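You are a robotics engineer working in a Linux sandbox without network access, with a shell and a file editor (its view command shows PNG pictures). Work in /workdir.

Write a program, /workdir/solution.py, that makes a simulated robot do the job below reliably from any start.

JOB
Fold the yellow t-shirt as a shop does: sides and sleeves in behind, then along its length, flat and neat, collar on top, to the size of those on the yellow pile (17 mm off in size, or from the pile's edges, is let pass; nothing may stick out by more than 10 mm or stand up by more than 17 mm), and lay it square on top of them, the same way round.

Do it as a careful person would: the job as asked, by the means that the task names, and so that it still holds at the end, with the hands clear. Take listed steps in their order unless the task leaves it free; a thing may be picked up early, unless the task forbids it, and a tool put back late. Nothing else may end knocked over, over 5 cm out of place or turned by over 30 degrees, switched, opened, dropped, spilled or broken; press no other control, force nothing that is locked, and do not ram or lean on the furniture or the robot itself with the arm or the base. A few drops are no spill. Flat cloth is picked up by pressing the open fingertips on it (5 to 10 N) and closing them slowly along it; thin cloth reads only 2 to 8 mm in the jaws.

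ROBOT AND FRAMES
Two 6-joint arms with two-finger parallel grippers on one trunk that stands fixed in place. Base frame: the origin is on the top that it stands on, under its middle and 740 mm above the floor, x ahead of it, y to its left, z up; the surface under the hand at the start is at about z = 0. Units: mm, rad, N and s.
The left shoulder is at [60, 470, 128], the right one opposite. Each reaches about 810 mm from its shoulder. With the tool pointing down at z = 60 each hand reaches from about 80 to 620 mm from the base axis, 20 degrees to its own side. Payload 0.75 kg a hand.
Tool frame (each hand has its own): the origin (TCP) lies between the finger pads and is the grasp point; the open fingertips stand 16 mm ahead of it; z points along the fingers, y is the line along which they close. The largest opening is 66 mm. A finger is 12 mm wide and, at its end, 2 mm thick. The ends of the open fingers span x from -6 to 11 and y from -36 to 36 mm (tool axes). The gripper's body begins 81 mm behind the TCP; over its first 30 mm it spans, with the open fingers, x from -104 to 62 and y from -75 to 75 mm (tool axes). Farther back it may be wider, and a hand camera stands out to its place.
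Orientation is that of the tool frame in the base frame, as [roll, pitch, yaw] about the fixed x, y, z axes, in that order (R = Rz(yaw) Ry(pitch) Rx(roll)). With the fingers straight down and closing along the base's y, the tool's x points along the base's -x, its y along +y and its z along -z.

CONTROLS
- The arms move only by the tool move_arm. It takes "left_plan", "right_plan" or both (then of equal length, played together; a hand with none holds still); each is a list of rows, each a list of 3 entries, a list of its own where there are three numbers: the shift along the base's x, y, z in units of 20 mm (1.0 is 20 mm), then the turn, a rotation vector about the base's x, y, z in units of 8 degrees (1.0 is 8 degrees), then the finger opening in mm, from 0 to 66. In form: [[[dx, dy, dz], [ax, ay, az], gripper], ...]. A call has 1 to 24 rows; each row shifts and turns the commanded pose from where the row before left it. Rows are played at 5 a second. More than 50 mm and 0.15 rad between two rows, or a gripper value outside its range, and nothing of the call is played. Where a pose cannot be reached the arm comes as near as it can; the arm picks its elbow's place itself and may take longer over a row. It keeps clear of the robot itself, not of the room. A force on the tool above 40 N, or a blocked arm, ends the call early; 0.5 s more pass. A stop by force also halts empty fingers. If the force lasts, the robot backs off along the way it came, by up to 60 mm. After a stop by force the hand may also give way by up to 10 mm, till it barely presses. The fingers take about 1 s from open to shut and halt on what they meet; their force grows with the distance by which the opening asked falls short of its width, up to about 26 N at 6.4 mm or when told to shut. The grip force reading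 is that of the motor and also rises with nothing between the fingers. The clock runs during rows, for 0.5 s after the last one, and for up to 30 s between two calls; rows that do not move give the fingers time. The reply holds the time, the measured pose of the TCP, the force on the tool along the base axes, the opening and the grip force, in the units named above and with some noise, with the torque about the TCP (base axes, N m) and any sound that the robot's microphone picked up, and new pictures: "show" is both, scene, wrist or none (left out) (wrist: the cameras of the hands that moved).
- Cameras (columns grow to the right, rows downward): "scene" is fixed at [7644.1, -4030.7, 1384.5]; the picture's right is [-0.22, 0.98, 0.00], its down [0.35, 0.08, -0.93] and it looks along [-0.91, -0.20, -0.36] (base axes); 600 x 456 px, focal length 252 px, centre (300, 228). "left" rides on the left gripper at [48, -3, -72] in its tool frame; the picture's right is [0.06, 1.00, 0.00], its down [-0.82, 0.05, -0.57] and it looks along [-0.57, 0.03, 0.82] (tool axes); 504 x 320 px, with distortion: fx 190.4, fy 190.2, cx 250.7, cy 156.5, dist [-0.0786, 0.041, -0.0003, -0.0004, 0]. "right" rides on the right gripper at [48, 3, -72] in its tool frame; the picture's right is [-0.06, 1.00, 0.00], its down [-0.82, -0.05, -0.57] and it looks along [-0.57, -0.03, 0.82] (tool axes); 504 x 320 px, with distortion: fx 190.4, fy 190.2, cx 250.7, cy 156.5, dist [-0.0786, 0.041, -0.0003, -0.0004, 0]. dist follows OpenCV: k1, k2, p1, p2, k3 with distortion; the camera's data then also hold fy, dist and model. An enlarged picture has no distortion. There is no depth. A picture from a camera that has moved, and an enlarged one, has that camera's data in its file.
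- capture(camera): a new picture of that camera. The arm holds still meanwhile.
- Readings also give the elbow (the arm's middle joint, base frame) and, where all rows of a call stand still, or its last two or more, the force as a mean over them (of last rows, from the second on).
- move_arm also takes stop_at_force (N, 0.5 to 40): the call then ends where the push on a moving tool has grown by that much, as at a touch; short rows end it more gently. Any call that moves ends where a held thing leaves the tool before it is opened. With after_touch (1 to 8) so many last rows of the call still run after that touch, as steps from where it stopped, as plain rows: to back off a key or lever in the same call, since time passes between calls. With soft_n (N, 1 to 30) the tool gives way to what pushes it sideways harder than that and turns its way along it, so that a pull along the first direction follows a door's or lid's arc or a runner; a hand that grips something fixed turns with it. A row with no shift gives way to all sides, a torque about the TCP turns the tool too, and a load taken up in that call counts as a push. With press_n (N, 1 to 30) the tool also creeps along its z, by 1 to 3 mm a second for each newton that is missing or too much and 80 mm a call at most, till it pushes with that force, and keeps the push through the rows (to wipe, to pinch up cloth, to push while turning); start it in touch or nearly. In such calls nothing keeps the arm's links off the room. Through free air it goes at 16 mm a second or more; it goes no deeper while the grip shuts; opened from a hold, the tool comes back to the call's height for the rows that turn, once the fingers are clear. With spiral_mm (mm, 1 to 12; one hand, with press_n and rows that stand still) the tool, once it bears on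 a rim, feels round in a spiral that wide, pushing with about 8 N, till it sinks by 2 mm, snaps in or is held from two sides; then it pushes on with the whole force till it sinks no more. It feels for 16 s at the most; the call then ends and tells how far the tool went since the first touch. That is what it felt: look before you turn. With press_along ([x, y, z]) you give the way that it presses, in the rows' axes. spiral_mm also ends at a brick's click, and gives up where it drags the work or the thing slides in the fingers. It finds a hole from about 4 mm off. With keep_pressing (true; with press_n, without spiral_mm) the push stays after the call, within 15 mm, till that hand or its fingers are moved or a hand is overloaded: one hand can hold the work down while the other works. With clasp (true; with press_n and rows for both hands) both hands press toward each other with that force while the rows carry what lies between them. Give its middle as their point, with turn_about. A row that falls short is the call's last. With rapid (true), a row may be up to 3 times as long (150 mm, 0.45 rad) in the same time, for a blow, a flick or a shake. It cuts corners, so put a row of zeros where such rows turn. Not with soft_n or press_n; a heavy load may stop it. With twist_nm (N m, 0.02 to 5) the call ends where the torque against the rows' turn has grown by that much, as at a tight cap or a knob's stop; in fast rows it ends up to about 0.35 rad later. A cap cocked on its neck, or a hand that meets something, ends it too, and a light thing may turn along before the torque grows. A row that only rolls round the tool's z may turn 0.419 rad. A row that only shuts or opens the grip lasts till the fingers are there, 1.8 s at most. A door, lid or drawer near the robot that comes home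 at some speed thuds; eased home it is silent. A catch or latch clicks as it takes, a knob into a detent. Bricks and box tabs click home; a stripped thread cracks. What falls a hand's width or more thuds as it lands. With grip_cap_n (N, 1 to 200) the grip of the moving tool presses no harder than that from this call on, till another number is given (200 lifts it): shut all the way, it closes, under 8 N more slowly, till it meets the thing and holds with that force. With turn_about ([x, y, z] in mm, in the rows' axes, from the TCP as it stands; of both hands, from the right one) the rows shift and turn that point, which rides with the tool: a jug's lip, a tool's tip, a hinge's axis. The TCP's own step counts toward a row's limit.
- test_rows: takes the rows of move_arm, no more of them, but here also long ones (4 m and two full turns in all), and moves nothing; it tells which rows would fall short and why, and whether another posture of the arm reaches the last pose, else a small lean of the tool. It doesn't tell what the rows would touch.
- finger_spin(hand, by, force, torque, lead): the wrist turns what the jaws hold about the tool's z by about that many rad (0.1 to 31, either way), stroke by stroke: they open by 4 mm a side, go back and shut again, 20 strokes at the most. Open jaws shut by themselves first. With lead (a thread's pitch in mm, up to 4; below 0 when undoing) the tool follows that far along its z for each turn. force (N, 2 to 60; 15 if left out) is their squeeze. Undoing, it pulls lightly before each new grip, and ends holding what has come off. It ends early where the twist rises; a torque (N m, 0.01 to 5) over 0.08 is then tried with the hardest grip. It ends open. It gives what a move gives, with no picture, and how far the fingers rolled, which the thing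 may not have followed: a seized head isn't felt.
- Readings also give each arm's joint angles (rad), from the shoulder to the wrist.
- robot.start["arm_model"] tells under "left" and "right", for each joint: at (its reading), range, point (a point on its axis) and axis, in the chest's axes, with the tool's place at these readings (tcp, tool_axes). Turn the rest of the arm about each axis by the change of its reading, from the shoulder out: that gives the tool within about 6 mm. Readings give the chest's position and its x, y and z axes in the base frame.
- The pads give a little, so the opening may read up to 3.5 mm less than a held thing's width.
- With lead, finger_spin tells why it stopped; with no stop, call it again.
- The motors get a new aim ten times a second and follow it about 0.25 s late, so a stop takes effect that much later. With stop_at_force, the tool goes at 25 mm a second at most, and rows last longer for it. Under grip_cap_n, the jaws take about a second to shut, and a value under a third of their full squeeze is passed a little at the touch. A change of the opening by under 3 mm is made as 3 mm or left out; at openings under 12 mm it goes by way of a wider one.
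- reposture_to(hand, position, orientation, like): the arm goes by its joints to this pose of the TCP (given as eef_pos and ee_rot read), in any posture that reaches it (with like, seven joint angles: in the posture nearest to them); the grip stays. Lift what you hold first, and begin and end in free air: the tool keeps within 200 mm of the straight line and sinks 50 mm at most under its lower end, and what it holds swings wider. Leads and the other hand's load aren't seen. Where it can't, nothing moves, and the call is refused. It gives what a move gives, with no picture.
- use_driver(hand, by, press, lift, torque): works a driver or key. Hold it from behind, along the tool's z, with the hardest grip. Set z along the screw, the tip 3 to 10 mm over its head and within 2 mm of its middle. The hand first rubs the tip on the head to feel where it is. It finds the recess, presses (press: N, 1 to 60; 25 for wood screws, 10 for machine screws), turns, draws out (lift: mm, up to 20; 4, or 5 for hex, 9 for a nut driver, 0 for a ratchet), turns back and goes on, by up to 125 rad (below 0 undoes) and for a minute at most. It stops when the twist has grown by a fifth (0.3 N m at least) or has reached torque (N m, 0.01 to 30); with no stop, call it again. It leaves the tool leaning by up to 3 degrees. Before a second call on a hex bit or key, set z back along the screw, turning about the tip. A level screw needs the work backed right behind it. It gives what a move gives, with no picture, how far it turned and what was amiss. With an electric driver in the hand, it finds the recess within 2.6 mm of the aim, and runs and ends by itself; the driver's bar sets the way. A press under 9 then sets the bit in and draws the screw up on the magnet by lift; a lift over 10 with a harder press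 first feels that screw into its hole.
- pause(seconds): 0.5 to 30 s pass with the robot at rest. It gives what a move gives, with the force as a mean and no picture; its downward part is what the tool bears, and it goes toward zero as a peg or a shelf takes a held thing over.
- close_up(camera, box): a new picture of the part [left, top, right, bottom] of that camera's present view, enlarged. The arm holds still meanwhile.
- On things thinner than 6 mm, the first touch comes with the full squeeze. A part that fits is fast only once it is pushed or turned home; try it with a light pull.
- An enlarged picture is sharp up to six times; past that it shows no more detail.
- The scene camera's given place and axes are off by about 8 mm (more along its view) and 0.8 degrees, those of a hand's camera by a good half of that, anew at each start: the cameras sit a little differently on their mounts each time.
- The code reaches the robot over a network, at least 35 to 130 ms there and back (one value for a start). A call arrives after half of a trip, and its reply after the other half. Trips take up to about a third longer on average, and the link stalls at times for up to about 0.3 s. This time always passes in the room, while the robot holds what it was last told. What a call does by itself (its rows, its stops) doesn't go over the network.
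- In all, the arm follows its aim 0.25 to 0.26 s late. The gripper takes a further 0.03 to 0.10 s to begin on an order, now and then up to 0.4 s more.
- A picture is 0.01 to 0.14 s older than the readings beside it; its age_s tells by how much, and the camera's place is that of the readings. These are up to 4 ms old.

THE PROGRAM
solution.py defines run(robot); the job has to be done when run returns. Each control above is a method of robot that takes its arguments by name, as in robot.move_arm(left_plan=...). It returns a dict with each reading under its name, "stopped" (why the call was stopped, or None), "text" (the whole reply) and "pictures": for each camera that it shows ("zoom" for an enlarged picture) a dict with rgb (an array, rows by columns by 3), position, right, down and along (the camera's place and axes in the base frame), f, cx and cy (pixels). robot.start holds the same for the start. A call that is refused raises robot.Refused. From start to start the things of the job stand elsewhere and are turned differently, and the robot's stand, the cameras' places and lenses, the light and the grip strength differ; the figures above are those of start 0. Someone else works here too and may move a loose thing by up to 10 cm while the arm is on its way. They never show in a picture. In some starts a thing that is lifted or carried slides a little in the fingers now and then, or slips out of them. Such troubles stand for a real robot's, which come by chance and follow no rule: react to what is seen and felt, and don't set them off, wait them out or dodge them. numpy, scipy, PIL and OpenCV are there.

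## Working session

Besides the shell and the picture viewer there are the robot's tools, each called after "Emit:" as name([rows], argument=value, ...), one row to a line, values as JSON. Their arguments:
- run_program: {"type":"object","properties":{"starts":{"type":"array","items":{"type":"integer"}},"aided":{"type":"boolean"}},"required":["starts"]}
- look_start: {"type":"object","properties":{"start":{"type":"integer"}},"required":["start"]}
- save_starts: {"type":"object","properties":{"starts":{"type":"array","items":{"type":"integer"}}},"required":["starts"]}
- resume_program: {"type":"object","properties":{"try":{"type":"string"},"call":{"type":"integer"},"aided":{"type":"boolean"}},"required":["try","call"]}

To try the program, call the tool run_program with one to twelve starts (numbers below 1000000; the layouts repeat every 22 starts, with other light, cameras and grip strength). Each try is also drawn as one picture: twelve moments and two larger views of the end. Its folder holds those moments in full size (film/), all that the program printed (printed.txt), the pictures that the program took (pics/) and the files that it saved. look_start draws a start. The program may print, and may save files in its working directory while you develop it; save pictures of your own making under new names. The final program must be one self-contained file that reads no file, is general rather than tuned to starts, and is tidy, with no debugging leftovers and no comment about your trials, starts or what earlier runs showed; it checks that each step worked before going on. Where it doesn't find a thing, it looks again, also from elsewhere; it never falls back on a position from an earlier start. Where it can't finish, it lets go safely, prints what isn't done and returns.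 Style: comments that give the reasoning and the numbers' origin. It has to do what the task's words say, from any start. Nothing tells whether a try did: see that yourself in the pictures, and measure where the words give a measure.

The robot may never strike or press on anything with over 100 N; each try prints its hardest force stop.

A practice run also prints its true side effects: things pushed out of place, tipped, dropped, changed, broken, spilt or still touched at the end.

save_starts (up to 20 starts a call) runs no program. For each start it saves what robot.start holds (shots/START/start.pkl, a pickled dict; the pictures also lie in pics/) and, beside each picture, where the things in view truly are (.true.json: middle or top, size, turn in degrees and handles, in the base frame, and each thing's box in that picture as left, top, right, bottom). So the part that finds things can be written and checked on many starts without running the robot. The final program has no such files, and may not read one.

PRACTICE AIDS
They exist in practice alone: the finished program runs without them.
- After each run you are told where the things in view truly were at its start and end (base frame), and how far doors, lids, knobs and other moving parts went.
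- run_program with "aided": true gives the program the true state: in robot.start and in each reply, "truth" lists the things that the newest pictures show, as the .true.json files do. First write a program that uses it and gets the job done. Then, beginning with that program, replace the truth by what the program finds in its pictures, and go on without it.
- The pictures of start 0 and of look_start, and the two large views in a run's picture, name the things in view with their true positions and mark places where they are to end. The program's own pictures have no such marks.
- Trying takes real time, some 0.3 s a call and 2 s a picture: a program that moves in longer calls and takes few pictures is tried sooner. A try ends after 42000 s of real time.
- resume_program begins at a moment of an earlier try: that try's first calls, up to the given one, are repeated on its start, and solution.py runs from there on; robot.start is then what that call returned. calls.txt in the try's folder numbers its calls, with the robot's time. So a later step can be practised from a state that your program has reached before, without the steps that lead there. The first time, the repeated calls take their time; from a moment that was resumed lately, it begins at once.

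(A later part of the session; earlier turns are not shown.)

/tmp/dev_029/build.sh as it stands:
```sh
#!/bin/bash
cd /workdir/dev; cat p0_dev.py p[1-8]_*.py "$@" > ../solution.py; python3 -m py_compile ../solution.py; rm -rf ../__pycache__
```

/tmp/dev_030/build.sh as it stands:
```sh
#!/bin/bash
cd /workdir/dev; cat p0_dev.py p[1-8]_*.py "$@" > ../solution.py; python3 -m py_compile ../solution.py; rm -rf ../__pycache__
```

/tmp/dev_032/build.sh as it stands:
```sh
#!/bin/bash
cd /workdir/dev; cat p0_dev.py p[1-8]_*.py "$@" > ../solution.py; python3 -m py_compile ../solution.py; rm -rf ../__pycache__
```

```bash
cd /workdir/dev && for s in 11 19 13 21; do echo "== $s"; awk '/===== stack/{p=1} /===== pat/{p=0} p' /tmp/dry/$s/log.txt | grep -E "way|TIGHT|grip" | cut -c1-220; done; grep -h TIGHT ../runs/03[0-3]_*/log.txt | cut -c1-70 | sort | uniq | awk '$3<10 || $9<-0.05 || $7>30' | head -20
```

```text
== 11
grip left [339.89 151.23   0.     4.55  -0.1    0.02] 0.4080416504726204
grip right [306.66  31.26   0.     1.29  -0.     0.36] 0.5476362700095376
   way 35 0.1 {'right': array([ 0.12,  0.45, -0.89]), 'left': array([-0.26, -0.44, -0.86])}
grips {'left': array([189.8 ,  65.76]), 'right': array([191.09, -66.24])} -1.0179917330076493 222.44327825295358
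   way 224 0.0 {'left': array([ 0.22, -0.9 , -0.37]), 'right': array([ 0.27,  0.42, -0.87])}
   way 136 0.1 {'right': array([-0.05,  0.5 , -0.87]), 'left': array([-0.33, -0.51, -0.8 ])}
   way 282 0.1 {'right': array([ 0.14,  0.44, -0.89]), 'left': array([-0.07, -0.55, -0.83])}
   way 282 0.0 {'left': array([-0.03, -0.6 , -0.8 ]), 'right': array([ 0.13,  0.45, -0.89])}
   way 282 0.0 {'left': array([ 0.23, -0.93, -0.28]), 'right': array([ 0.27,  0.42, -0.87])}
   way 224 0.0 {'left': array([ 0.22, -0.9 , -0.37]), 'right': array([ 0.27,  0.42, -0.87])}
   way 202 0.0 {'left': array([ 0.2 , -0.76, -0.62]), 'right': array([ 0.25,  0.3 , -0.92])}
   way 172 0.4 {'left': array([ 0.24, -0.65, -0.72]), 'right': array([ 0.09,  0.33, -0.94])}
   way 142 0.1 {'left': array([ 0.29, -0.54, -0.79]), 'right': array([ 0.61,  0.33, -0.72])}
   way 107 0.1 {'left': array([ 0.22, -0.51, -0.83]), 'right': array([ 0.54,  0.37, -0.75])}
TIGHT arms -0 pole 29 intrusion 0 joints 0.01
   way 86 1.0 {'left': array([ 0.14, -0.5 , -0.86]), 'right': array([ 0.73,  0.14, -0.67])}
   way 78 1.0 {'left': array([ 0.14, -0.5 , -0.86]), 'right': array([ 0.73,  0.14, -0.67])}
== 19
grip left [359.91 174.86   0.     4.46  -0.1    0.03] 0.5299401137676384
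grip right [316.65  54.51   0.     1.2    0.03   0.36] 0.5242689086387444
   way 35 0.1 {'right': array([ 0.15,  0.43, -0.89]), 'left': array([-0.27, -0.48, -0.83])}
grips {'left': array([188.38,  67.52]), 'right': array([191.28, -67.85])} -0.5309077299922156 222.10602683604753
   way 223 0.0 {'left': array([ 0.23, -0.61, -0.76]), 'right': array([ 0.16,  0.46, -0.87])}
   way 135 0.1 {'right': array([-0.01,  0.49, -0.87]), 'left': array([-0.46, -0.4 , -0.79])}
   way 280 0.0 {'right': array([ 0.18,  0.44, -0.88]), 'left': array([-0.18, -0.42, -0.89])}
   way 280 0.1 {'left': array([-0.08, -0.45, -0.89]), 'right': array([ 0.2 ,  0.5 , -0.84])}
   way 280 0.0 {'left': array([ 0.25, -0.71, -0.66]), 'right': array([ 0.16,  0.46, -0.87])}
   way 223 0.0 {'left': array([ 0.23, -0.61, -0.76]), 'right': array([ 0.16,  0.46, -0.87])}
   way 201 0.0 {'left': array([ 0.27, -0.49, -0.83]), 'right': array([ 0.22,  0.43, -0.87])}
   way 172 0.4 {'left': array([ 0.34, -0.43, -0.84]), 'right': array([ 0.02,  0.47, -0.88])}
   way 142 0.4 {'left': array([ 0.42, -0.42, -0.81]), 'right': array([ 0.65,  0.43, -0.63])}
   way 107 0.1 {'left': array([ 0.27, -0.53, -0.8 ]), 'right': array([ 0.32,  0.45, -0.84])}
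TIGHT arms 3 pole 18 intrusion 0 joints 0.01
   way 86 0.4 {'left': array([ 0.15, -0.38, -0.91]), 'right': array([ 0.51,  0.44, -0.74])}
   way 78 0.7 {'left': array([ 0.13, -0.44, -0.89]), 'right': array([ 0.49,  0.31, -0.82])}
== 13
grip left [361.65 176.68   0.     4.47  -0.1    0.02] 0.5242918292892521
grip right [318.13  56.85   0.     1.21   0.02   0.36] 0.5262324681154859
   way 35 0.1 {'right': array([ 0.16,  0.43, -0.89]), 'left': array([-0.27, -0.48, -0.83])}
grips {'left': array([190.32,  67.51]), 'right': array([191.15, -67.49])} -1.14125038566898 222.86119626827738
   way 225 0.1 {'left': array([ 0.31, -0.93,  0.18]), 'right': array([ 0.37,  0.32, -0.87])}
   way 136 0.1 {'right': array([-0.02,  0.49, -0.87]), 'left': array([-0.46, -0.4 , -0.79])}
   way 282 0.0 {'right': array([ 0.18,  0.46, -0.87]), 'left': array([-0.17, -0.42, -0.89])}
   way 282 0.0 {'left': array([ 0.  , -0.69, -0.72]), 'right': array([ 0.2 ,  0.41, -0.89])}
   way 282 0.0 {'left': array([ 0.24, -0.95,  0.21]), 'right': array([ 0.37,  0.32, -0.87])}
   way 225 0.1 {'left': array([ 0.31, -0.93,  0.18]), 'right': array([ 0.37,  0.32, -0.87])}
TIGHT arms 24 pole 179 intrusion 0 joints -0.12
   way 203 0.0 {'left': array([ 0.14, -0.86, -0.49]), 'right': array([ 0.44,  0.27, -0.85])}
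   way 172 0.0 {'left': array([ 0.14, -0.74, -0.66]), 'right': array([ 0.5 ,  0.22, -0.84])}
   way 142 0.1 {'left': array([ 0.15, -0.59, -0.8 ]), 'right': array([ 0.66,  0.25, -0.7 ])}
   way 107 0.1 {'left': array([ 0.07, -0.54, -0.84]), 'right': array([ 0.62,  0.23, -0.75])}
TIGHT arms 35 pole 44 intrusion 0 joints -0.07
   way 86 0.1 {'left': array([-0.  , -0.51, -0.86]), 'right': array([ 0.43,  0.4 , -0.81])}
   way 78 0.1 {'left': array([-0.  , -0.51, -0.86]), 'right': array([ 0.54,  0.33, -0.77])}
== 21
grip left [318.62 182.67   0.     4.64  -0.1    0.01] 0.36224228621671384
grip right [296.33  57.25   0.     1.38  -0.04   0.36] 0.5585436216679031
   way 35 0.1 {'right': array([ 0.08,  0.45, -0.89]), 'left': array([-0.19, -0.51, -0.84])}
grips {'left': array([189.18,  67.97]), 'right': array([191.24, -66.93])} -0.9569090229453009 222.03174170125848
   way 224 0.0 {'left': array([ 0.26, -0.47, -0.84]), 'right': array([ 0.07,  0.48, -0.87])}
   way 135 0.1 {'right': array([-0.1 ,  0.48, -0.87]), 'left': array([-0.42, -0.39, -0.82])}
   way 281 0.1 {'right': array([ 0.1 ,  0.44, -0.89]), 'left': array([-0.1 , -0.56, -0.82])}
   way 281 0.1 {'left': array([-0.  , -0.46, -0.89]), 'right': array([-0.11,  0.52, -0.85])}
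   way 281 0.0 {'left': array([ 0.26, -0.62, -0.74]), 'right': array([ 0.07,  0.48, -0.87])}
   way 224 0.0 {'left': array([ 0.26, -0.47, -0.84]), 'right': array([ 0.07,  0.48, -0.87])}
   way 202 0.1 {'left': array([ 0.19, -0.55, -0.81]), 'right': array([ 0.16,  0.39, -0.91])}
   way 172 1.0 {'left': array([-0.1 , -0.51, -0.85]), 'right': array([ 0.22,  0.51, -0.83])}
   way 142 2.3 {'left': array([-0.27, -0.48, -0.84]), 'right': array([ 0.3 ,  0.53, -0.79])}
   way 107 4.0 {'left': array([-0.56, -0.39, -0.73]), 'right': array([ 0.22,  0.51, -0.83])}
   way 86 4.0 {'left': array([-0.62, -0.39, -0.68]), 'right': array([-0.  ,  0.25, -0.97])}
   way 78 4.0 {'left': array([-0.62, -0.38, -0.68]), 'right': array([-0.  ,  0.25, -0.97])}
TIGHT arms 40 pole 22 intrusion 84 joints 0.16 12/16r[-116. -332.  107.]p103i84 13/16r[-116. -332.  132.]p114i56 14/16r[-116. -332.  157.]p127i27
TIGHT arms -24 pole 39 intrusion 0 joints 0.49
TIGHT arms -29 pole 13 intrusion 0 joints 0.31
TIGHT arms -36 pole -1 intrusion 0 joints 0.22
TIGHT arms -37 pole 7 intrusion 0 joints 0.38
TIGHT arms 182 pole 9 intrusion 61 joints 0.30
TIGHT arms 187 pole 12 intrusion 57 joints 0.31
TIGHT arms 26 pole 20 intrusion 0 joints -0.19
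TIGHT arms 32 pole 32 intrusion 0 joints -0.18
TIGHT arms 45 pole -2 intrusion 42 joints 0.18
TIGHT arms 45 pole 18 intrusion 45 joints 0.23
TIGHT arms 48 pole 15 intrusion 44 joints 0.22 4/11l[ 52. 202.   4.]p1
TIGHT arms 48 pole 16 intrusion 41 joints 0.16
TIGHT arms 82 pole 197 intrusion 32 joints 0.12
```

```bash
cd /workdir/dev && ./build.sh x.py && cp -r /workdir/dev /tmp/dev_036 && df -h /workdir | tail -1
```

```text
/dev/vda        252G   11G   71G  13% /
```

Emit:
run_program(starts=[331,338,333,340,332,334,342,345,346,349,351,341], aided=true)

```text
start 331: the program ran to its end; ended at 809 s after 870 calls; force stops 0; side effects: none; picture: runs/036_start331/film.png
truly, at the start (base frame, mm): yellow t-shirt middle [175.0, 46.0, 24.0], its own corners (two of the hem, then the upper outer ends) [[181.0, 76.0, 1.0], [161.0, 61.0, 1.0], [177.0, -8.0, 1.0], [108.0, 93.0, 7.0]], the middle of its top edge [231.0, 22.0, 10.0], 23% lying open; tape roll middle [490.0, -533.0, 24.0], turned -94.0 degrees; folded yellow t-shirt middle [197.0, -209.0, 52.0], turned -109.0 degrees; folded yellow t-shirt middle [198.0, -218.0, 10.0], turned -111.0 degrees; card box middle [721.0, -528.0, 18.0], turned 94.0 degrees; forme leaflet middle [491.0, -825.0, 133.0], turned -4.0 degrees
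truly, at the end (base frame, mm): yellow t-shirt middle [190.0, -207.0, 74.0], its own corners (two of the hem, then the upper outer ends) [[290.0, -189.0, 71.0], [254.0, -283.0, 68.0], [235.0, -209.0, 81.0], [210.0, -203.0, 82.0]], the middle of its top edge [307.0, -238.0, 64.0], 30% lying open; folded yellow t-shirt middle [197.0, -209.0, 52.0], turned -109.0 degrees; folded yellow t-shirt middle [194.0, -212.0, 31.0], turned -108.0 degrees; folded yellow t-shirt middle [198.0, -218.0, 10.0], turned -111.0 degrees
Beginning again: the arms have no clear way.
The shirt is folded and lies on the pile.

start 338: the program ran to its end; ended at 602 s after 642 calls; force stops 0; side effects: none; picture: runs/036_start338/film.png
truly, at the start (base frame, mm): yellow t-shirt middle [176.0, 233.0, 24.0], its own corners (two of the hem, then the upper outer ends) [[183.0, 263.0, 1.0], [162.0, 249.0, 1.0], [173.0, 179.0, 1.0], [112.0, 285.0, 7.0]], the middle of its top edge [229.0, 205.0, 10.0], 24% lying open; tape roll middle [467.0, -464.0, 24.0], turned -94.0 degrees; forme leaflet middle [465.0, -756.0, 133.0], turned -4.0 degrees; folded yellow t-shirt middle [239.0, -199.0, 52.0], turned -126.0 degrees; card box middle [698.0, -461.0, 18.0], turned 94.0 degrees; folded yellow t-shirt middle [236.0, -194.0, 31.0], turned -125.0 degrees; folded yellow t-shirt middle [237.0, -202.0, 10.0], turned -128.0 degrees
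truly, at the end (base frame, mm): yellow t-shirt middle [235.0, -191.0, 74.0], its own corners (two of the hem, then the upper outer ends) [[319.0, -207.0, 76.0], [270.0, -278.0, 65.0], [261.0, -249.0, 76.0], [259.0, -237.0, 67.0]], the middle of its top edge [336.0, -257.0, 63.0], 31% lying open; folded yellow t-shirt middle [239.0, -199.0, 52.0], turned -126.0 degrees; folded yellow t-shirt middle [236.0, -194.0, 31.0], turned -125.0 degrees; folded yellow t-shirt middle [237.0, -202.0, 10.0], turned -128.0 degrees
The shirt is folded and lies on the pile.

start 333: the program ran to its end; ended at 780 s after 777 calls; force stops 0; side effects: none; picture: runs/036_start333/film.png
truly, at the start (base frame, mm): folded yellow t-shirt middle [175.0, -169.0, 52.0], turned -98.0 degrees; folded yellow t-shirt middle [173.0, -173.0, 31.0], turned -97.0 degrees; folded yellow t-shirt middle [178.0, -178.0, 10.0], turned -100.0 degrees
truly, at the end (base frame, mm): yellow t-shirt middle [162.0, -172.0, 75.0], its own corners (two of the hem, then the upper outer ends) [[248.0, -140.0, 64.0], [229.0, -217.0, 71.0], [214.0, -222.0, 82.0], [213.0, -142.0, 76.0]], the middle of its top edge [279.0, -193.0, 64.0], 28% lying open; folded yellow t-shirt middle [175.0, -169.0, 52.0], turned -98.0 degrees; folded yellow t-shirt middle [173.0, -173.0, 31.0], turned -97.0 degrees; folded yellow t-shirt middle [178.0, -178.0, 10.0], turned -100.0 degrees
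Beginning again: as a test.
The shirt is folded and lies on the pile.

start 340: the program ran to its end; ended at 876 s after 906 calls; force stops 0; side effects: none; picture: runs/036_start340/film.png
truly, at the start (base frame, mm): yellow t-shirt middle [124.0, 121.0, 24.0], its own corners (two of the hem, then the upper outer ends) [[115.0, 150.0, 1.0], [104.0, 128.0, 1.0], [150.0, 73.0, 1.0], [42.0, 133.0, 7.0]], the middle of its top edge [184.0, 124.0, 10.0], 23% lying open; tape roll middle [567.0, -378.0, 24.0], turned -77.0 degrees; forme leaflet middle [654.0, -656.0, 133.0], turned 13.0 degrees
truly, at the end (base frame, mm): yellow t-shirt middle [196.0, -212.0, 74.0], its own corners (two of the hem, then the upper outer ends) [[277.0, -171.0, 66.0], [277.0, -253.0, 64.0], [263.0, -172.0, 78.0], [215.0, -203.0, 68.0]], the middle of its top edge [320.0, -225.0, 54.0], 29% lying open; folded yellow t-shirt middle [201.0, -210.0, 52.0], turned -96.0 degrees; folded yellow t-shirt middle [199.0, -212.0, 31.0], turned -95.0 degrees; folded yellow t-shirt middle [203.0, -216.0, 10.0], turned -97.0 degrees
Beginning again: as a test.
The shirt is folded and lies on the pile.

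start 332: the program ran to its end; ended at 470 s after 432 calls; force stops 0; side effects: none; picture: runs/036_start332/film.png
truly, at the start (base frame, mm): yellow t-shirt middle [111.0, 208.0, 24.0], its own corners (two of the hem, then the upper outer ends) [[93.0, 232.0, 1.0], [91.0, 207.0, 1.0], [152.0, 172.0, 1.0], [31.0, 190.0, 7.0]], the middle of its top edge [167.0, 232.0, 10.0], 23% lying open; tape roll middle [543.0, -297.0, 24.0], turned -76.0 degrees; forme leaflet middle [634.0, -574.0, 133.0], turned 14.0 degrees; folded yellow t-shirt middle [255.0, -171.0, 52.0], turned -82.0 degrees; folded yellow t-shirt middle [255.0, -176.0, 31.0], turned -81.0 degrees; folded yellow t-shirt middle [262.0, -182.0, 10.0], turned -84.0 degrees; wood type e block middle [489.0, -815.0, 12.0], turned 14.0 degrees; flower ornament middle [425.0, -831.0, 12.0], turned 14.0 degrees; wood type f block middle [361.0, -848.0, 12.0], turned 14.0 degrees
truly, at the end (base frame, mm): yellow t-shirt middle [243.0, -173.0, 75.0], its own corners (two of the hem, then the upper outer ends) [[291.0, -75.0, 68.0], [308.0, -200.0, 68.0], [281.0, -226.0, 72.0], [289.0, -179.0, 70.0]], the middle of its top edge [363.0, -142.0, 64.0], 31% lying open; folded yellow t-shirt middle [255.0, -171.0, 52.0], turned -82.0 degrees; folded yellow t-shirt middle [255.0, -176.0, 31.0], turned -81.0 degrees; folded yellow t-shirt middle [262.0, -182.0, 10.0], turned -84.0 degrees
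The shirt is folded and lies on the pile.

start 334: the program ran to its end; ended at 367 s after 369 calls; force stops 0; side effects: none; picture: runs/036_start334/film.png
truly, at the start (base frame, mm): tape roll middle [534.0, -348.0, 24.0], turned -77.0 degrees; forme leaflet middle [617.0, -627.0, 133.0], turned 13.0 degrees; folded yellow t-shirt middle [222.0, -191.0, 52.0], turned -67.0 degrees; folded yellow t-shirt middle [221.0, -186.0, 31.0], turned -66.0 degrees; folded yellow t-shirt middle [229.0, -189.0, 10.0], turned -69.0 degrees; card box middle [536.0, 688.0, 18.0], turned 98.0 degrees; wood type e block middle [466.0, -864.0, 12.0], turned 13.0 degrees; card box middle [754.0, -278.0, 18.0], turned 111.0 degrees
truly, at the end (base frame, mm): yellow t-shirt middle [220.0, -194.0, 73.0], its own corners (two of the hem, then the upper outer ends) [[275.0, -101.0, 67.0], [323.0, -238.0, 65.0], [259.0, -142.0, 80.0], [222.0, -146.0, 74.0]], the middle of its top edge [336.0, -159.0, 60.0], 31% lying open; folded yellow t-shirt middle [222.0, -191.0, 52.0], turned -67.0 degrees; folded yellow t-shirt middle [221.0, -186.0, 31.0], turned -66.0 degrees; folded yellow t-shirt middle [229.0, -189.0, 10.0], turned -69.0 degrees
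The shirt is folded and lies on the pile.

start 342: the program ran to its end; ended at 392 s after 342 calls; force stops 0; side effects: none; picture: runs/036_start342/film.png
truly, at the start (base frame, mm): tape roll middle [355.0, -552.0, 24.0], turned -101.0 degrees; card box middle [584.0, -576.0, 18.0], turned 87.0 degrees; forme leaflet middle [319.0, -842.0, 133.0], turned -11.0 degrees
truly, at the end (base frame, mm): yellow t-shirt middle [71.0, -217.0, 74.0], its own corners (two of the hem, then the upper outer ends) [[142.0, -146.0, 68.0], [122.0, -264.0, 66.0], [98.0, -234.0, 80.0], [129.0, -242.0, 63.0]], the middle of its top edge [198.0, -194.0, 62.0], 31% lying open; folded yellow t-shirt middle [83.0, -221.0, 52.0], turned -80.0 degrees; folded yellow t-shirt middle [82.0, -223.0, 31.0], turned -79.0 degrees; folded yellow t-shirt middle [90.0, -226.0, 10.0], turned -82.0 degrees
The shirt is folded and lies on the pile.

start 345: the program ran to its end; ended at 395 s after 481 calls; force stops 0; side effects: none; picture: runs/036_start345/film.png
truly, at the start (base frame, mm): yellow t-shirt middle [9.0, 161.0, 24.0], its own corners (two of the hem, then the upper outer ends) [[8.0, 192.0, 1.0], [-8.0, 172.0, 1.0], [22.0, 108.0, 1.0], [-66.0, 193.0, 7.0]], the middle of its top edge [69.0, 149.0, 10.0], 24% lying open; tape roll middle [381.0, -480.0, 24.0], turned -94.0 degrees; card box middle [611.0, -476.0, 18.0], turned 94.0 degrees; forme leaflet middle [380.0, -772.0, 133.0], turned -4.0 degrees
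truly, at the end (base frame, mm): yellow t-shirt middle [32.0, -210.0, 74.0], its own corners (two of the hem, then the upper outer ends) [[85.0, -137.0, 75.0], [121.0, -234.0, 70.0], [64.0, -184.0, 83.0], [32.0, -162.0, 72.0]], the middle of its top edge [142.0, -157.0, 65.0], 31% lying open; folded yellow t-shirt middle [40.0, -208.0, 52.0], turned -66.0 degrees; folded yellow t-shirt middle [38.0, -213.0, 31.0], turned -65.0 degrees; folded yellow t-shirt middle [46.0, -216.0, 10.0], turned -68.0 degrees
The shirt is folded and lies on the pile.

start 346: the program ran to its end; ended at 343 s after 354 calls; force stops 0; side effects: none; picture: runs/036_start346/film.png
truly, at the start (base frame, mm): yellow t-shirt middle [72.0, 226.0, 24.0], its own corners (two of the hem, then the upper outer ends) [[67.0, 257.0, 1.0], [53.0, 235.0, 1.0], [92.0, 176.0, 1.0], [-7.0, 248.0, 7.0]], the middle of its top edge [132.0, 222.0, 10.0], 23% lying open; tape roll middle [495.0, -413.0, 24.0], turned -87.0 degrees; forme leaflet middle [528.0, -703.0, 133.0], turned 3.0 degrees; card box middle [724.0, -383.0, 18.0], turned 101.0 degrees; folded yellow t-shirt middle [255.0, -112.0, 10.0], turned -104.0 degrees
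truly, at the end (base frame, mm): yellow t-shirt middle [244.0, -105.0, 74.0], its own corners (two of the hem, then the upper outer ends) [[340.0, -74.0, 67.0], [294.0, -173.0, 68.0], [295.0, -177.0, 81.0], [317.0, -96.0, 69.0]], the middle of its top edge [359.0, -120.0, 64.0], 29% lying open; folded yellow t-shirt middle [253.0, -103.0, 52.0], turned -103.0 degrees; folded yellow t-shirt middle [250.0, -107.0, 31.0], turned -102.0 degrees
The shirt is folded and lies on the pile.

start 349: the program ran to its end; ended at 524 s after 518 calls; force stops 0; side effects: none; picture: runs/036_start349/film.png
truly, at the start (base frame, mm): yellow t-shirt middle [195.0, 70.0, 24.0], its own corners (two of the hem, then the upper outer ends) [[201.0, 100.0, 1.0], [181.0, 84.0, 1.0], [196.0, 15.0, 1.0], [128.0, 117.0, 7.0]], the middle of its top edge [251.0, 45.0, 10.0], 23% lying open; tape roll middle [452.0, -570.0, 24.0], turned -98.0 degrees; card box middle [682.0, -581.0, 18.0], turned 90.0 degrees; folded yellow t-shirt middle [123.0, -232.0, 52.0], turned -87.0 degrees; folded yellow t-shirt middle [123.0, -227.0, 31.0], turned -86.0 degrees; folded yellow t-shirt middle [130.0, -233.0, 10.0], turned -88.0 degrees; forme leaflet middle [433.0, -862.0, 133.0], turned -8.0 degrees
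truly, at the end (base frame, mm): yellow t-shirt middle [120.0, -228.0, 74.0], its own corners (two of the hem, then the upper outer ends) [[196.0, -162.0, 66.0], [194.0, -294.0, 68.0], [188.0, -198.0, 77.0], [165.0, -245.0, 69.0]], the middle of its top edge [239.0, -217.0, 62.0], 30% lying open; folded yellow t-shirt middle [123.0, -232.0, 52.0], turned -87.0 degrees; folded yellow t-shirt middle [123.0, -227.0, 31.0], turned -86.0 degrees; folded yellow t-shirt middle [130.0, -233.0, 10.0], turned -88.0 degrees
The shirt is folded and lies on the pile.

start 351: the program ran to its end; ended at 406 s after 394 calls; force stops 0; side effects: none; picture: runs/036_start351/film.png
truly, at the start (base frame, mm): yellow t-shirt middle [90.0, 178.0, 24.0], its own corners (two of the hem, then the upper outer ends) [[98.0, 207.0, 1.0], [77.0, 194.0, 1.0], [86.0, 124.0, 1.0], [28.0, 232.0, 7.0]], the middle of its top edge [143.0, 148.0, 10.0], 23% lying open; tape roll middle [323.0, -461.0, 24.0], turned -98.0 degrees; card box middle [554.0, -473.0, 18.0], turned 90.0 degrees; forme leaflet middle [302.0, -752.0, 133.0], turned -8.0 degrees
truly, at the end (base frame, mm): yellow t-shirt middle [-24.0, -244.0, 74.0], its own corners (two of the hem, then the upper outer ends) [[7.0, -183.0, 73.0], [42.0, -270.0, 69.0], [68.0, -277.0, 75.0], [17.0, -183.0, 68.0]], the middle of its top edge [101.0, -209.0, 54.0], 31% lying open; folded yellow t-shirt middle [-15.0, -245.0, 52.0], turned -76.0 degrees; folded yellow t-shirt middle [-17.0, -249.0, 31.0], turned -75.0 degrees; folded yellow t-shirt middle [-9.0, -251.0, 10.0], turned -77.0 degrees
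The shirt is folded and lies on the pile.

start 341: the program ran to its end; ended at 402 s after 385 calls; force stops 0; side effects: none; picture: runs/036_start341/film.png
truly, at the start (base frame, mm): yellow t-shirt middle [139.0, 141.0, 24.0], its own corners (two of the hem, then the upper outer ends) [[124.0, 168.0, 1.0], [118.0, 143.0, 1.0], [173.0, 99.0, 1.0], [56.0, 137.0, 7.0]], the middle of its top edge [197.0, 156.0, 10.0], 23% lying open; tape roll middle [547.0, -458.0, 24.0], turned -84.0 degrees; forme leaflet middle [596.0, -746.0, 133.0], turned 6.0 degrees; card box middle [774.0, -415.0, 18.0], turned 104.0 degrees; card box middle [675.0, 570.0, 18.0], turned 91.0 degrees
truly, at the end (base frame, mm): yellow t-shirt middle [152.0, -267.0, 75.0], its own corners (two of the hem, then the upper outer ends) [[248.0, -225.0, 71.0], [228.0, -335.0, 68.0], [195.0, -238.0, 79.0], [167.0, -283.0, 67.0]], the middle of its top edge [268.0, -291.0, 64.0], 30% lying open; folded yellow t-shirt middle [165.0, -272.0, 52.0], turned -102.0 degrees; folded yellow t-shirt middle [162.0, -274.0, 31.0], turned -101.0 degrees; folded yellow t-shirt middle [167.0, -279.0, 10.0], turned -104.0 degrees
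The shirt is folded and lies on the pile.
```

```bash
cd /workdir/dev && python3 t48.py 036 | cut -c1-230; cat t51.py
```

```text
== 331 L1 'reverse' hhhhuhhhhhhhhhhsssmlsp
 TROUBLE upset reverse
 TROUBLE the arms have no clear way
 len e-2 e-4 L2.6 e1 e-7 R5.8 [2.6, 3.5] 220 [224 190 ] [2 2 ] [182 187 187 187 185 ]
 sta e0 e0 L6.4 e10 e-2 R7 [6.1, 6.7]
 laid  top 38 [[-110 85] [-100 -83] [96 99] [108 -87]] n [113.   9.]
 lies [-110.  114.] [ 90  94  98 102] [ 88  95  99 103] [-6. 11.] [ 1. -1.]
 laid  top 32 [[-111 86] [-104 -85] [96 98] [107 -87]] n [113.   8.]
 lies [-115.  111.] [88 90 94 99] [ 93 101 105 107] [-12.   5.] [-4. -6.]
== 332 L2 (0 hhsssmmmlssspsp
 len e6 e-2 L4.2 e-3 e-4 R7 [4, 3.9] 227 [231 195 ] [1 4 ] [192 192 193 191 192 ]
 sta e-1 e0 L8.2 e1 e0 R8.1 [7, 7.5]
 laid  top 37 [[-81 92] [-115 -80] [130 64] [96 -116]] n [120. -17.]
 lies [-113.  126.] [96 90 86 84] [ 89  99 118 119] [ 11. -10.] [  4. -25.]
 shi
 lies tug right [52. 76.] [-19.  20.] 0.3 R7.5
 laid  top 53 [[-94 91] [-109 -87] [107 94] [97 -100]] n [113.  10.]
 lies [-114.  117.] [105 105 103 100] [ 86  92 101 107] [2. 6.] [10. -4.]
 shi
 lies tug right [-62. -87.] [ 2. -8.] 0.3 R6.9
 laid  top 52 [[-97 87] [-107 -94] [110 88] [93 -101]] n [111.   2.]
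 lies [-114.  116.] [101 101  98  96] [ 97  99 106 109] [ 1. -4.] [ 3. -7.]
 laid  top 38 [[-103 86] [-111 -93] [113 86] [95 -103]] n [114.   0.]
 lies [-118.  113.] [98 95 96 93] [ 96  98 108 112] [-2. -3.] [  2. -10.]
 laid  top 38 [[-103 86] [-111 -93] [113 86] [95 -103]] n [114.   0.]
 lies [-117.  112.] [98 95 96 93] [ 96  98 108 112] [-3. -2.] [  2. -10.]
 shi
 lies tug right [52. 94.] [-4.  9.] 0.3 R6.1
 laid  top 44 [[-104 87] [-110 -94] [106 100] [93 -97]] n [110.  15.]
 lies [-118.  110.] [ 98 100 103 105] [ 94  93 101 109] [-5.  2.] [ 4. -1.]
 laid  top 37 [[-106 88] [-111 -93] [107 99] [93 -98]] n [111.  14.]
 lies [-119.  110.] [ 98  98 103 104] [ 95  95 101 108] [-5.  2.] [ 2. -1.]
== 333 L3 'packet' hhhhhsssluhhhhhssslsp
 len e3 e-1 L6.5 e2 e-3 R6.8 [3.2, 3.6]
 TROUBLE as a test L2.1 R1.8 R6.1 L2.7 R2 R4.9 e-1 L4.4 e6 e1 L4.5 e1 L2.3
 len e7 e-1 L6.1 e2 e-1 R3.6 [3.5, 3.6] 226 [230 185 ] [5 3 ] [185 183 178 173 174 ]
 sta e1 e-1 L7.3 e10 e8 R7.7 [7, 7.2]
 laid  top 36 [[-105 81] [-115 -90] [98 91] [110 -83]] n [104. -10.]
 lies [-121.  109.] [82 85 91 92] [90 93 97 98] [-12.  -2.] [-4. -3.]
 laid  top 33 [[-107 82] [-116 -89] [99 91] [111 -83]] n [106.  -9.]
 lies [-123.  107.] [83 86 90 91] [91 92 97 97] [-12.  -2.] [-4. -3.]
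== 334 L4 (18 hhsssmlsspp
 len e1 e-1 L5.9 e2 e-4 R6.7 [3.8, 4] 221 [225 196 ] [5 3 ] [194 196 192 185 184 ]
 sta e-1 e0 L7.7 e3 e2 R7.4 [7.4, 7.2]
 laid  top 34 [[-85 83] [-89 -86] [127 79] [114 -96]] n [122.  -7.]
 lies [-99. 130.] [ 88  89  99 103] [ 88  91  98 101] [15. -3.] [-2.  1.]
 shi
 lies tug right [-99.  -2.] [-17.  -0.] 0.3 R7
 laid  top 35 [[-98 79] [-103 -84] [113 84] [106 -101]] n [119. -11.]
 lies [-109.  114.] [ 85  88  96 102] [ 89  94 102 106] [-1. -6.] [-3. -2.]
 laid  top 30 [[-103 81] [-109 -87] [111 83] [103 -103]] n [118. -14.]
 lies [-110.  115.] [ 82  89  97 102] [ 91  97 106 110] [-3. -8.] [-5. -4.]
 laid  top 30 [[-103 81] [-109 -87] [111 83] [103 -103]] n [118. -14.]
 lies [-111.  114.] [ 82  89  97 103] [ 91  97 106 109] [-3. -8.] [-5. -3.]
 laid  top 29 [[-103 81] [-110 -87] [111 82] [102 -104]] n [117. -15.]
 lies [-111.  115.] [ 82  89  98 103] [ 92 100 108 111] [-5. -9.] [-6. -4.]
== 338 L8 'rope' hhhhhhhsssmmmmlsp
 TROUBLE upset rope
 TROUBLE upset done
 len e5 e-3 L6.2 e3 e-6 R6.5 [5.5, 4.5] 224 [228 193 ] [2 3 ] [188 192 188 185 186 ]
 sta e-1 e0 L8.2 e2 e0 R7 [7, 7]
 laid  top 32 [[-105 88] [-103 -88] [96 104] [106 -83]] n [110.  11.]
 lies [-113.  112.] [ 94 102 103 103] [90 89 89 90] [-3.  6.] [4. 9.]
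 laid  top 31 [[-105 89] [-104 -89] [98 106] [108 -85]] n [113.  10.]
 lies [-114.  111.] [ 95 103 105 104] [90 90 91 91] [-4.  5.] [5. 9.]
== 340 L10 'pile' hhhhsssmmlspuhhhhhsssmmmmlsp
 len e-2 e1 L5.6 e2 e3 R7.2 [3, 6.3] 219 [223 192 ] [1 2 ] [185 191 190 183 182 ]
 sta e0 e2 L7.6 e11 e3 R8.2 [7.2, 7.5]
 laid  top 35 [[-103 85] [-106 -89] [98 92] [117 -58]] n [107.   6.]
 lies [-114.  108.] [ 88  94  98 101] [ 90  93  95 100] [-10.   8.] [-1.  2.]
 laid  top 31 [[-108 83] [-107 -89] [98 93] [118 -60]] n [109.   7.]
 lies [-114.  110.] [ 88  94  97 100] [ 89  93  94 100] [-8.  7.] [-0.  1.]
 TROUBLE as a test R5.4 R2.9 L1.9 R6.6 L2 R6.4 e0 L2.3 e0 e0 L2.8 e4 L7.2
 len e6 e4 L6 e6 e-1 R5.9 [4.1, 3.6] 221 [225 194 ] [3 6 ] [195 193 187 183 186 ]
 sta e-3 e2 L7.9 e7 e3 R7.8 [7.2, 7.5]
 laid  top 37 [[-101 83] [-101 -88] [107 93] [98 -100]] n [119.  -1.]
 lies [-110.  113.] [90 91 92 95] [ 90  90  93 106] [ -2. -11.] [ 2. -4.]
 laid  top 31 [[-103 83] [-103 -89] [107 92] [98 -102]] n [120.  -2.]
 lies [-110.  114.] [91 90 91 94] [ 90  94  97 106] [ -1. -13.] [ 1. -6.]
== 341 L11  hhhhsssmlssp
 len e3 e-1 L2.9 e0 e-3 R6 [2.8, 3.1] 221 [225 188 ] [4 4 ] [190 184 183 184 186 ]
 sta e3 e4 L7.6 e9 e1 R8.1 [7.2, 7.6]
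 laid  top 36 [[-106 92] [-113 -92] [88 89] [96 -97]] n [102.  -7.]
 lies [-118.  104.] [93 88 90 91] [ 96  99 103 108] [-18.  -2.] [ -3. -10.]
 shi
 lies tug right [52. 91.] [2. 9.] 0.6 R7.7
 laid  top 34 [[-107 95] [-110 -88] [87 101] [97 -95]] n [104.   4.]
 lies [-117.  107.] [ 97  95  99 104] [91 92 93 98] [-15.   6.] [2. 3.]
 laid  top 32 [[-107 95] [-111 -89] [87 98] [96 -97]] n [105.   3.]
 lies [-117.  108.] [ 94  95  98 103] [94 94 95 99] [-15.   2.] [-0.  2.]
== 342 L12  hhssslsssssssp
 len e6 e-4 L6.7 e-4 e-7 R4.6 [4.1, 4.3] 231 [235 186 ] [2 3 ] [187 182 182 181 180 ]
 sta e1 e-1 L7.9 e4 e-1 R8.6 [6.7, 7.7]
 laid  top 34 [[-107 97] [-107 -86] [98 110] [118 -68]] n [119.  28.]
 lies [-117.  117.] [102 106 110 109] [86 88 84 83] [ 2. 25.] [10. 19.]
 shi
 lies tug right [ 52. -75.] [ -6. -18.] 0.8 R2.9
 shi
 lies tug right [ 52. -75.] [ -6. -18.] 0.8 R4.6
 laid  top 37 [[-106 98] [-107 -87] [100 108] [105 -75]] n [117.  23.]
 lies [-120.  115.] [ 99 101 105 105] [89 91 87 86] [-0. 20.] [ 4. 15.]
 shi
 lies tug right [ 52. -80.] [ -3. -13.] 0.8 R4.6
 shi
 lies tug right [ 52. -80.] [ -3. -13.] 0.8 R4.6
 laid  top 41 [[-105 98] [-107 -87] [103 105] [95 -81]] n [115.  16.]
 lies [-120.  112.] [ 99  98 102 104] [90 91 89 85] [-3. 17.] [ 3. 12.]
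 shi
 lies tug right [ 52. -82.] [ -1. -11.] 0.8 R3.4
 shi
 lies tug right [ 52. -82.] [ -1. -11.] 0.8 R5
 laid  top 31 [[-103 96] [-114 -82] [104 105] [95 -89]] n [118.   7.]
 lies [-123.  111.] [ 93  93  97 101] [91 91 91 85] [-4.  8.] [-0.  8.]
== 345 L15  hhssssmmmmlsp
 len e0 e-5 L4 e0 e-4 R4.3 [3.6, 4.3] 221 [225 197 ] [3 2 ] [193 195 192 188 193 ]
 sta e3 e0 L7.6 e5 e1 R7.3 [6.9, 6.9]
 laid  top 36 [[-101 91] [-110 -92] [111 90] [100 -97]] n [113.   6.]
 lies [-112.  112.] [106  95  97  98] [ 95  98 103 104] [-3.  7.] [ 3. -5.]
 laid  top 35 [[-103 90] [-111 -95] [111 90] [101 -98]] n [114.   5.]
 lies [-114.  112.] [104  97 100  99] [ 96  98 103 101] [-3.  4.] [ 2. -3.]
== 346 L16  hhsssmlssp
 len e-1 e-1 L6.1 e0 e-3 R7.2 [3.8, 3.8] 222 [226 188 ] [5 2 ] [187 186 185 179 174 ]
 sta e-1 e1 L7.8 e4 e-3 R8.4 [7.3, 7.2]
 laid  top 36 [[-109 82] [-101 -87] [89 119] [116 -58]] n [111.  36.]
 lies [-111.  115.] [ 87  74 111 118] [85 84 86 85] [-0. 20.] [-3. 26.]
 shi
 lies tug right [ 52. -71.] [-15. -22.] 0.5 R8.1
 laid  top 43 [[-109 80] [-105 -94] [91 102] [99 -90]] n [104.   7.]
 lies [-115.  105.] [81 86 94 97] [ 95  97  97 103] [-10.   6.] [-7. -1.]
 laid  top 32 [[-112 79] [-107 -93] [92 103] [102 -89]] n [107.   7.]
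 lies [-118.  107.] [78 84 91 98] [ 98  98  98 101] [-9.  4.] [-10.   0.]
== 349 L19  hhhhhsssmmmmlssp
 len e-6 e-3 L7.4 e3 e-4 R6.1 [5.4, 3.2] 219 [223 199 ] [13 6 ] [201 199 186 179 175 ]
 sta e1 e-3 L8.3 e0 e-6 R9 [7.7, 8]
 laid  top 34 [[-102 87] [-97 -80] [93 111] [117 -83]] n [117.  20.]
 lies [-106.  118.] [ 96 102 110 103] [81 81 87 91] [ 3. 19.] [10. 11.]
 shi
 lies tug right [ 52. -85.] [ -9. -11.] 0.7 R7.7
 laid  top 35 [[-98 89] [-104 -79] [97 104] [102 -98]] n [115.   8.]
 lies [-108.  116.] [ 91  93 101  97] [ 88  91 103 104] [1. 8.] [ 3. -3.]
 laid  top 32 [[-98 90] [-105 -80] [97 105] [105 -99]] n [117.   9.]
 lies [-112.  114.] [88 91 97 98] [ 88  91 101 103] [-1.  6.] [ 1. -3.]
== 351 L21  hhhhsssmlsp
 len e7 e-2 L5.1 e-1 e-2 R3.9 [2.7, 3.9] 227 [231 192 ] [2 4 ] [190 191 185 183 189 ]
 sta e3 e1 L7 e7 e3 R7.8 [7, 6.6]
 laid  top 36 [[-116 85] [-112 -86] [117 93] [110 -86]] n [121.   9.]
 lies [-117.  118.] [99 98 99 94] [88 89 91 91] [3. 4.] [6. 2.]
 laid  top 34 [[-108 94] [-112 -88] [118 92] [110 -88]] n [121.   7.]
 lies [-117.  119.] [97 95 97 93] [89 90 91 91] [4. 1.] [4. 1.]
# t51.py RUN s:key,... cols : overlook views in the pile's true frame
import off
from off import *
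R=sys.argv[1]; ims=[];lab=[]
for a in sys.argv[2].split(','):
    s,key=a.split(':'); L,K=load(f'{R}_start{s}' if '_' not in s else s)
    if key not in K: continue
    T=K[key+'_T']; t=K.get('bare_T') or K['pile_T']; F=Frame(t['centre'][:2],rad(t['yaw']+90))
    P=Plan((0,0),np.array([160,140]),1.); P.xy=F.world(P.xy); z=54 if key=='bare' else 74
    m=P.mosaic(K[key][-3:],z)[0]; g=m[...,:2].mean(2); m=m*(1+1.0*(g-cv2.GaussianBlur(g,(0,0),16))/np.maximum(g,30))[...,None]
    im=np.ascontiguousarray(np.clip(m*.95,0,255).astype(np.uint8)[::-1,::-1]); q=lambda p:(int(round(140-p[1])),int(round(160-p[0])))
    for p in [(a*114.5,b*94.5) for a in np.linspace(-1,1,13) for b in np.linspace(-1,1,11) if max(abs(a),abs(b))==1]: cv2.circle(im,q(p),1,(0,140,0),-1)
    if key!='bare':
        for p in F.local(np.array(T['corners']+[T['neck']])): cv2.circle(im,q(p),2,(0,0,255),-1)
    else:
        e=Pile(K[key],F.origin,100,62); print(s,F.local(e.origin),round(math.degrees(e.angle-F.angle),1),off._OUT[-1][20:])
    ims.append(im); lab.append(a)
save('/tmp/a.png',tile(ims,int(sys.argv[3]),lab))
```

```bash
cd /workdir/dev && python3 t51.py 036 331:final,338:final,333:final,340:final,332:final,334:final,342:final,345:final,346:final,349:final,351:final,341:final 4
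```

```text
(no output)
```

View /tmp/a.png

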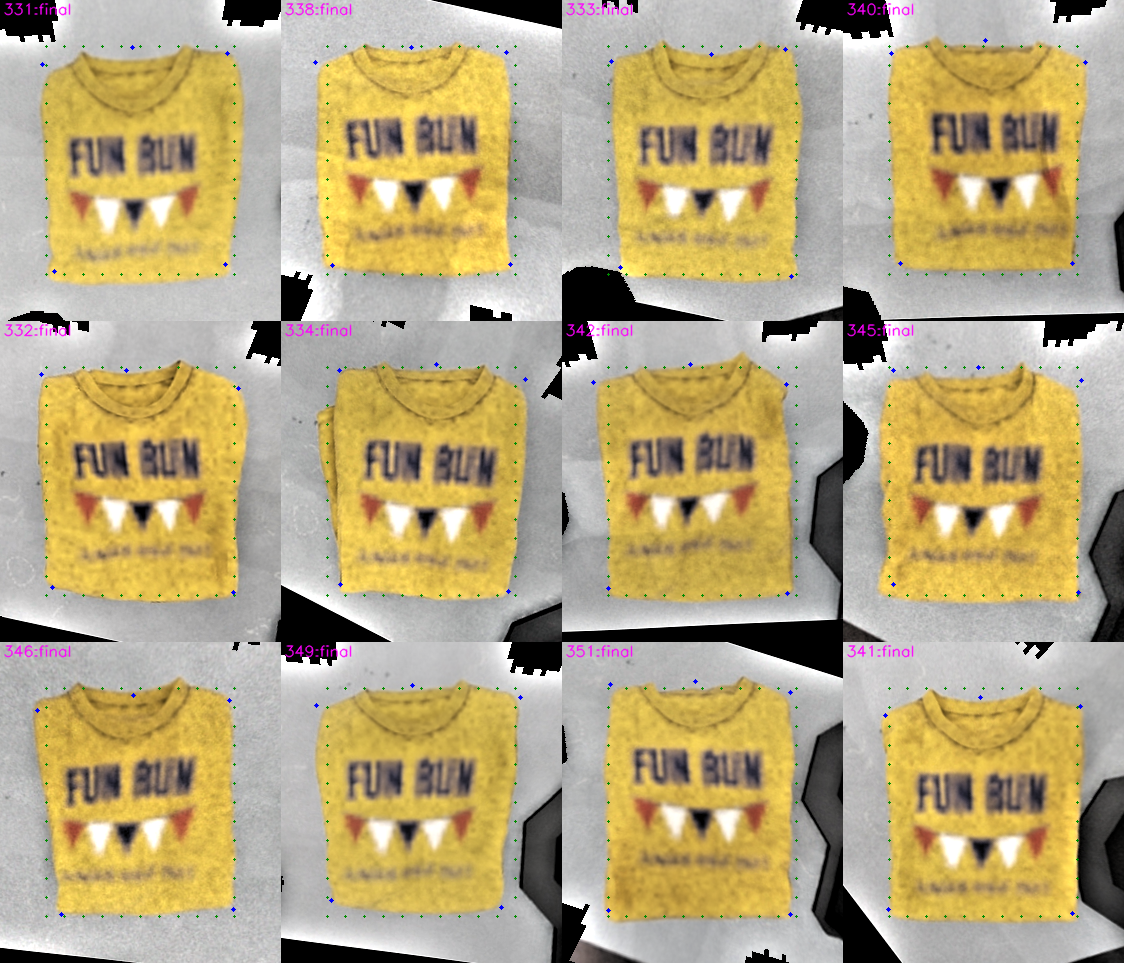

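```bash
cd /workdir/runs && for s in 331 338 345 349 346 332 351; do echo "== $s"; grep -E "^room \[[^.]*$|smooth (l|r)|  turn" 036_start$s/log.txt | sed 's/np.int64//g' | tr -s ' ' | cut -c1-150; done; grep -B6 -A3 "NO CLEAR" 036_start331/log.txt | cut -c1-330
```

```text
== 331
 turn [('left', -1, 137, 192, -18)]
 turn [('left', 1, 164, 191, -17), ('right', -1, 375, 140, 32)]
 turn [('left', 1, 431, 80, 70)]
room [98 96 93 89 88 91 92 93 93 93 92 90 88] [85 91 93 93 93 93 93 91 91 90 90 91 92]
 smooth left 1 62.0 96 16
room [93 93 90 88 89 91 93 93 93 93 92 89 87] [82 88 92 92 92 92 92 90 91 90 90 92 93]
== 338
 turn [('left', -1, 160, 181, -7)]
 turn [('left', 1, 131, 194, -20), ('right', -1, 373, 122, 50)]
 turn [('left', 1, 395, 132, 40)]
room [88 91 93 94 94 95 96 95 93 91 89 86 79] [102 99 97 92 90 90 90 92 93 85 89 92 92]
 smooth right -1 62.0 99 20
room [87 89 92 93 94 95 97 96 93 92 91 87 81] [98 97 94 91 90 90 92 93 93 90 90 92 91]
 smooth right -1 62.0 97 17
room [87 89 91 92 93 95 96 96 93 91 90 87 80] [96 97 93 91 90 91 91 93 93 88 89 92 92]
 smooth right -1 62.0 96 16
room [86 88 91 92 93 95 96 96 94 92 90 87 80] [96 97 94 90 90 91 93 94 93 88 89 92 91]
 smooth right -1 62.0 96 16
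== 345
 turn [('left', -1, 120, 185, -11)]
 turn [('left', 1, 160, 181, -7)]
 turn [('right', -1, 400, 127, 45)]
 turn [('left', 1, 381, 127, 45)]
room [ 99 104 103 94 90 90 91 93 98 98 98 97 95] [ 90 93 95 95 96 99 100 101 96 96 95 89 85]
 smooth left 1 75.0 104 27
room [95 97 94 89 88 91 93 96 99 98 97 94 92] [85 89 91 92 94 96 97 96 96 96 96 92 89]
 smooth left 1 285.0 98 18
room [97 98 96 91 89 90 92 94 94 94 93 94 93] [87 90 92 92 92 94 97 98 95 94 93 89 85]
 smooth left 1 65.0 97 17
room [95 96 94 90 88 90 92 95 95 95 93 92 91] [86 89 91 91 92 94 96 94 94 93 93 90 86]
 smooth left 1 65.0 96 15
== 349
 turn [('left', -1, 137, 180, -6)]
 turn [('left', 1, 140, 204, -30), ('right', -1, 383, 114, 58)]
 turn [('left', 1, 393, 108, 64)]
room [94 99 89 85 86 86 87 88 90 91 93 96 97] [ 97 93 93 89 88 85 85 84 84 90 94 98 101]
 smooth right -1 380.0 100 21
room [95 97 89 85 86 86 87 88 90 91 93 94 92] [ 95 95 95 90 87 85 84 84 84 87 92 100 108]
 smooth right -1 392.0 101 22
room [95 98 89 86 86 86 86 88 88 90 92 92 92] [ 94 94 94 90 87 85 85 84 85 87 90 98 105]
 smooth right -1 392.0 98 18
room [94 98 89 86 86 86 87 88 89 90 92 92 91] [ 95 95 94 90 87 85 85 84 85 88 90 97 104]
 smooth right -1 392.0 97 17
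== 346
 turn [('left', -1, 132, 136, 38)]
 turn [('left', 1, 140, 184, -10), ('right', -1, 396, 125, 47)]
 turn [('left', 1, 390, 113, 59)]
room [94 92 90 89 86 86 86 85 86 88 91 93 94] [91 89 88 87 87 88 88 90 90 89 89 89 86]
 smooth left 1 392.0 94 13
room [93 91 89 88 86 86 87 85 86 88 89 89 90] [92 90 89 86 86 87 87 89 89 88 88 87 86]
== 332
 turn [('left', -1, 150, 167, 7)]
 turn [('left', 1, 135, 184, -10), ('right', -1, 382, 128, 44)]
 turn [('left', 1, 413, 93, 70)]
room [97 96 99 97 94 95 97 95 97 99 96 93 87] [102 100 97 96 94 94 99 99 98 97 94 92 88]
 smooth right -1 62.0 100 20
room [90 91 94 93 91 93 94 94 96 98 97 94 88] [91 92 90 90 93 93 97 99 99 97 94 91 89]
 smooth right -1 255.0 99 19
room [89 90 94 93 91 94 95 95 97 98 97 93 87] [91 94 90 91 92 93 98 97 96 95 95 95 92]
 smooth left 1 305.0 98 18
room [90 90 95 94 91 91 93 91 89 94 93 91 88] [89 89 91 92 94 93 94 95 94 92 90 89 87]
== 351
 turn [('left', -1, 141, 142, 32)]
 turn [('left', 1, 137, 160, 14), ('right', -1, 375, 135, 37)]
 turn [('left', 1, 377, 143, 29)]
room [95 96 93 91 88 88 89 90 90 90 85 93 74] [91 90 88 89 90 89 97 96 95 92 88 83 77]
 smooth right -1 240.0 96 16
room [95 95 93 90 87 87 89 89 89 89 85 89 75] [90 91 89 89 90 88 93 93 92 90 87 82 78]
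#166 t=170.2 wall=1257 rapid |l n=10 [298.8 268.7 421. ] e=[ 4. -2.  4.] w=66.1 Fz=-18.9 |r n=10 [ 301.1 -115.9  393.4] e=[5. 6. 5.] w=65.8 Fz=-17.8
#174 t=171.9 wall=1261 rapid |l n=3 [284.  304.7 318. ] e=[ 4. -3.  3.] w=66.1 Fz=8.0 |r n=3 [330.7 -67.3 311.1] e=[2. 4. 2.] w=65.8 Fz=7.8
#182 t=174.4 wall=1268 rapid |l n=7 [460.3 197.3 313.5] e=[ 1. -4.  2.] w=66.1 Fz=-13.0 |r n=7 [241.6 -20.5 310.5] e=[2. 4. 2.] w=65.8 Fz=13.7
seen 3 hang heap=False end=-1 area 124013 centre [366.14 125.88] open 0.84 top 36.0 [[246.0, 301.0, 9.0], [167.0, 51.0, 8.0], [432.0, -98.0, 11.0], [558.0, 257.0, 1.0]] [550.0, 56.0, 6.0]
hold 1 99 {'left': array([416.46, -84.75]), 'right': array([155.46,  53.25])} {'left': np.float64(2.5785660925533227), 'right': np.float64(1.4468811236388164)}
===== hang heap=False end=1 call 191
NO CLEAR ROUTE {'left': array([-0.72,  0.3 ,  0.88,  0.28,  1.69,  2.38]), 'right': array([1.06, 0.3 , 0.88, 0.28, 1.69, 2.38])} {'left': array([-1.11,  0.66,  1.08,  0.28,  0.99, -0.62]), 'right': array([ 1.49,  0.72,  0.86, -0.17,  1.61,  1.82])}
TROUBLE the arms have no clear way
work place (np.float64(3.2), array([160., 200.]), -19)
#192 t=181.9 wall=1284 rapid |l n=5 [301.8 161.7 324.1] e=[ 1. -3.  1.] w=66.1 Fz=12.0 |r n=5 [221.6 -76.5 393.7] e=[3. 4. 5.] w=65.8 Fz=-9.4
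```

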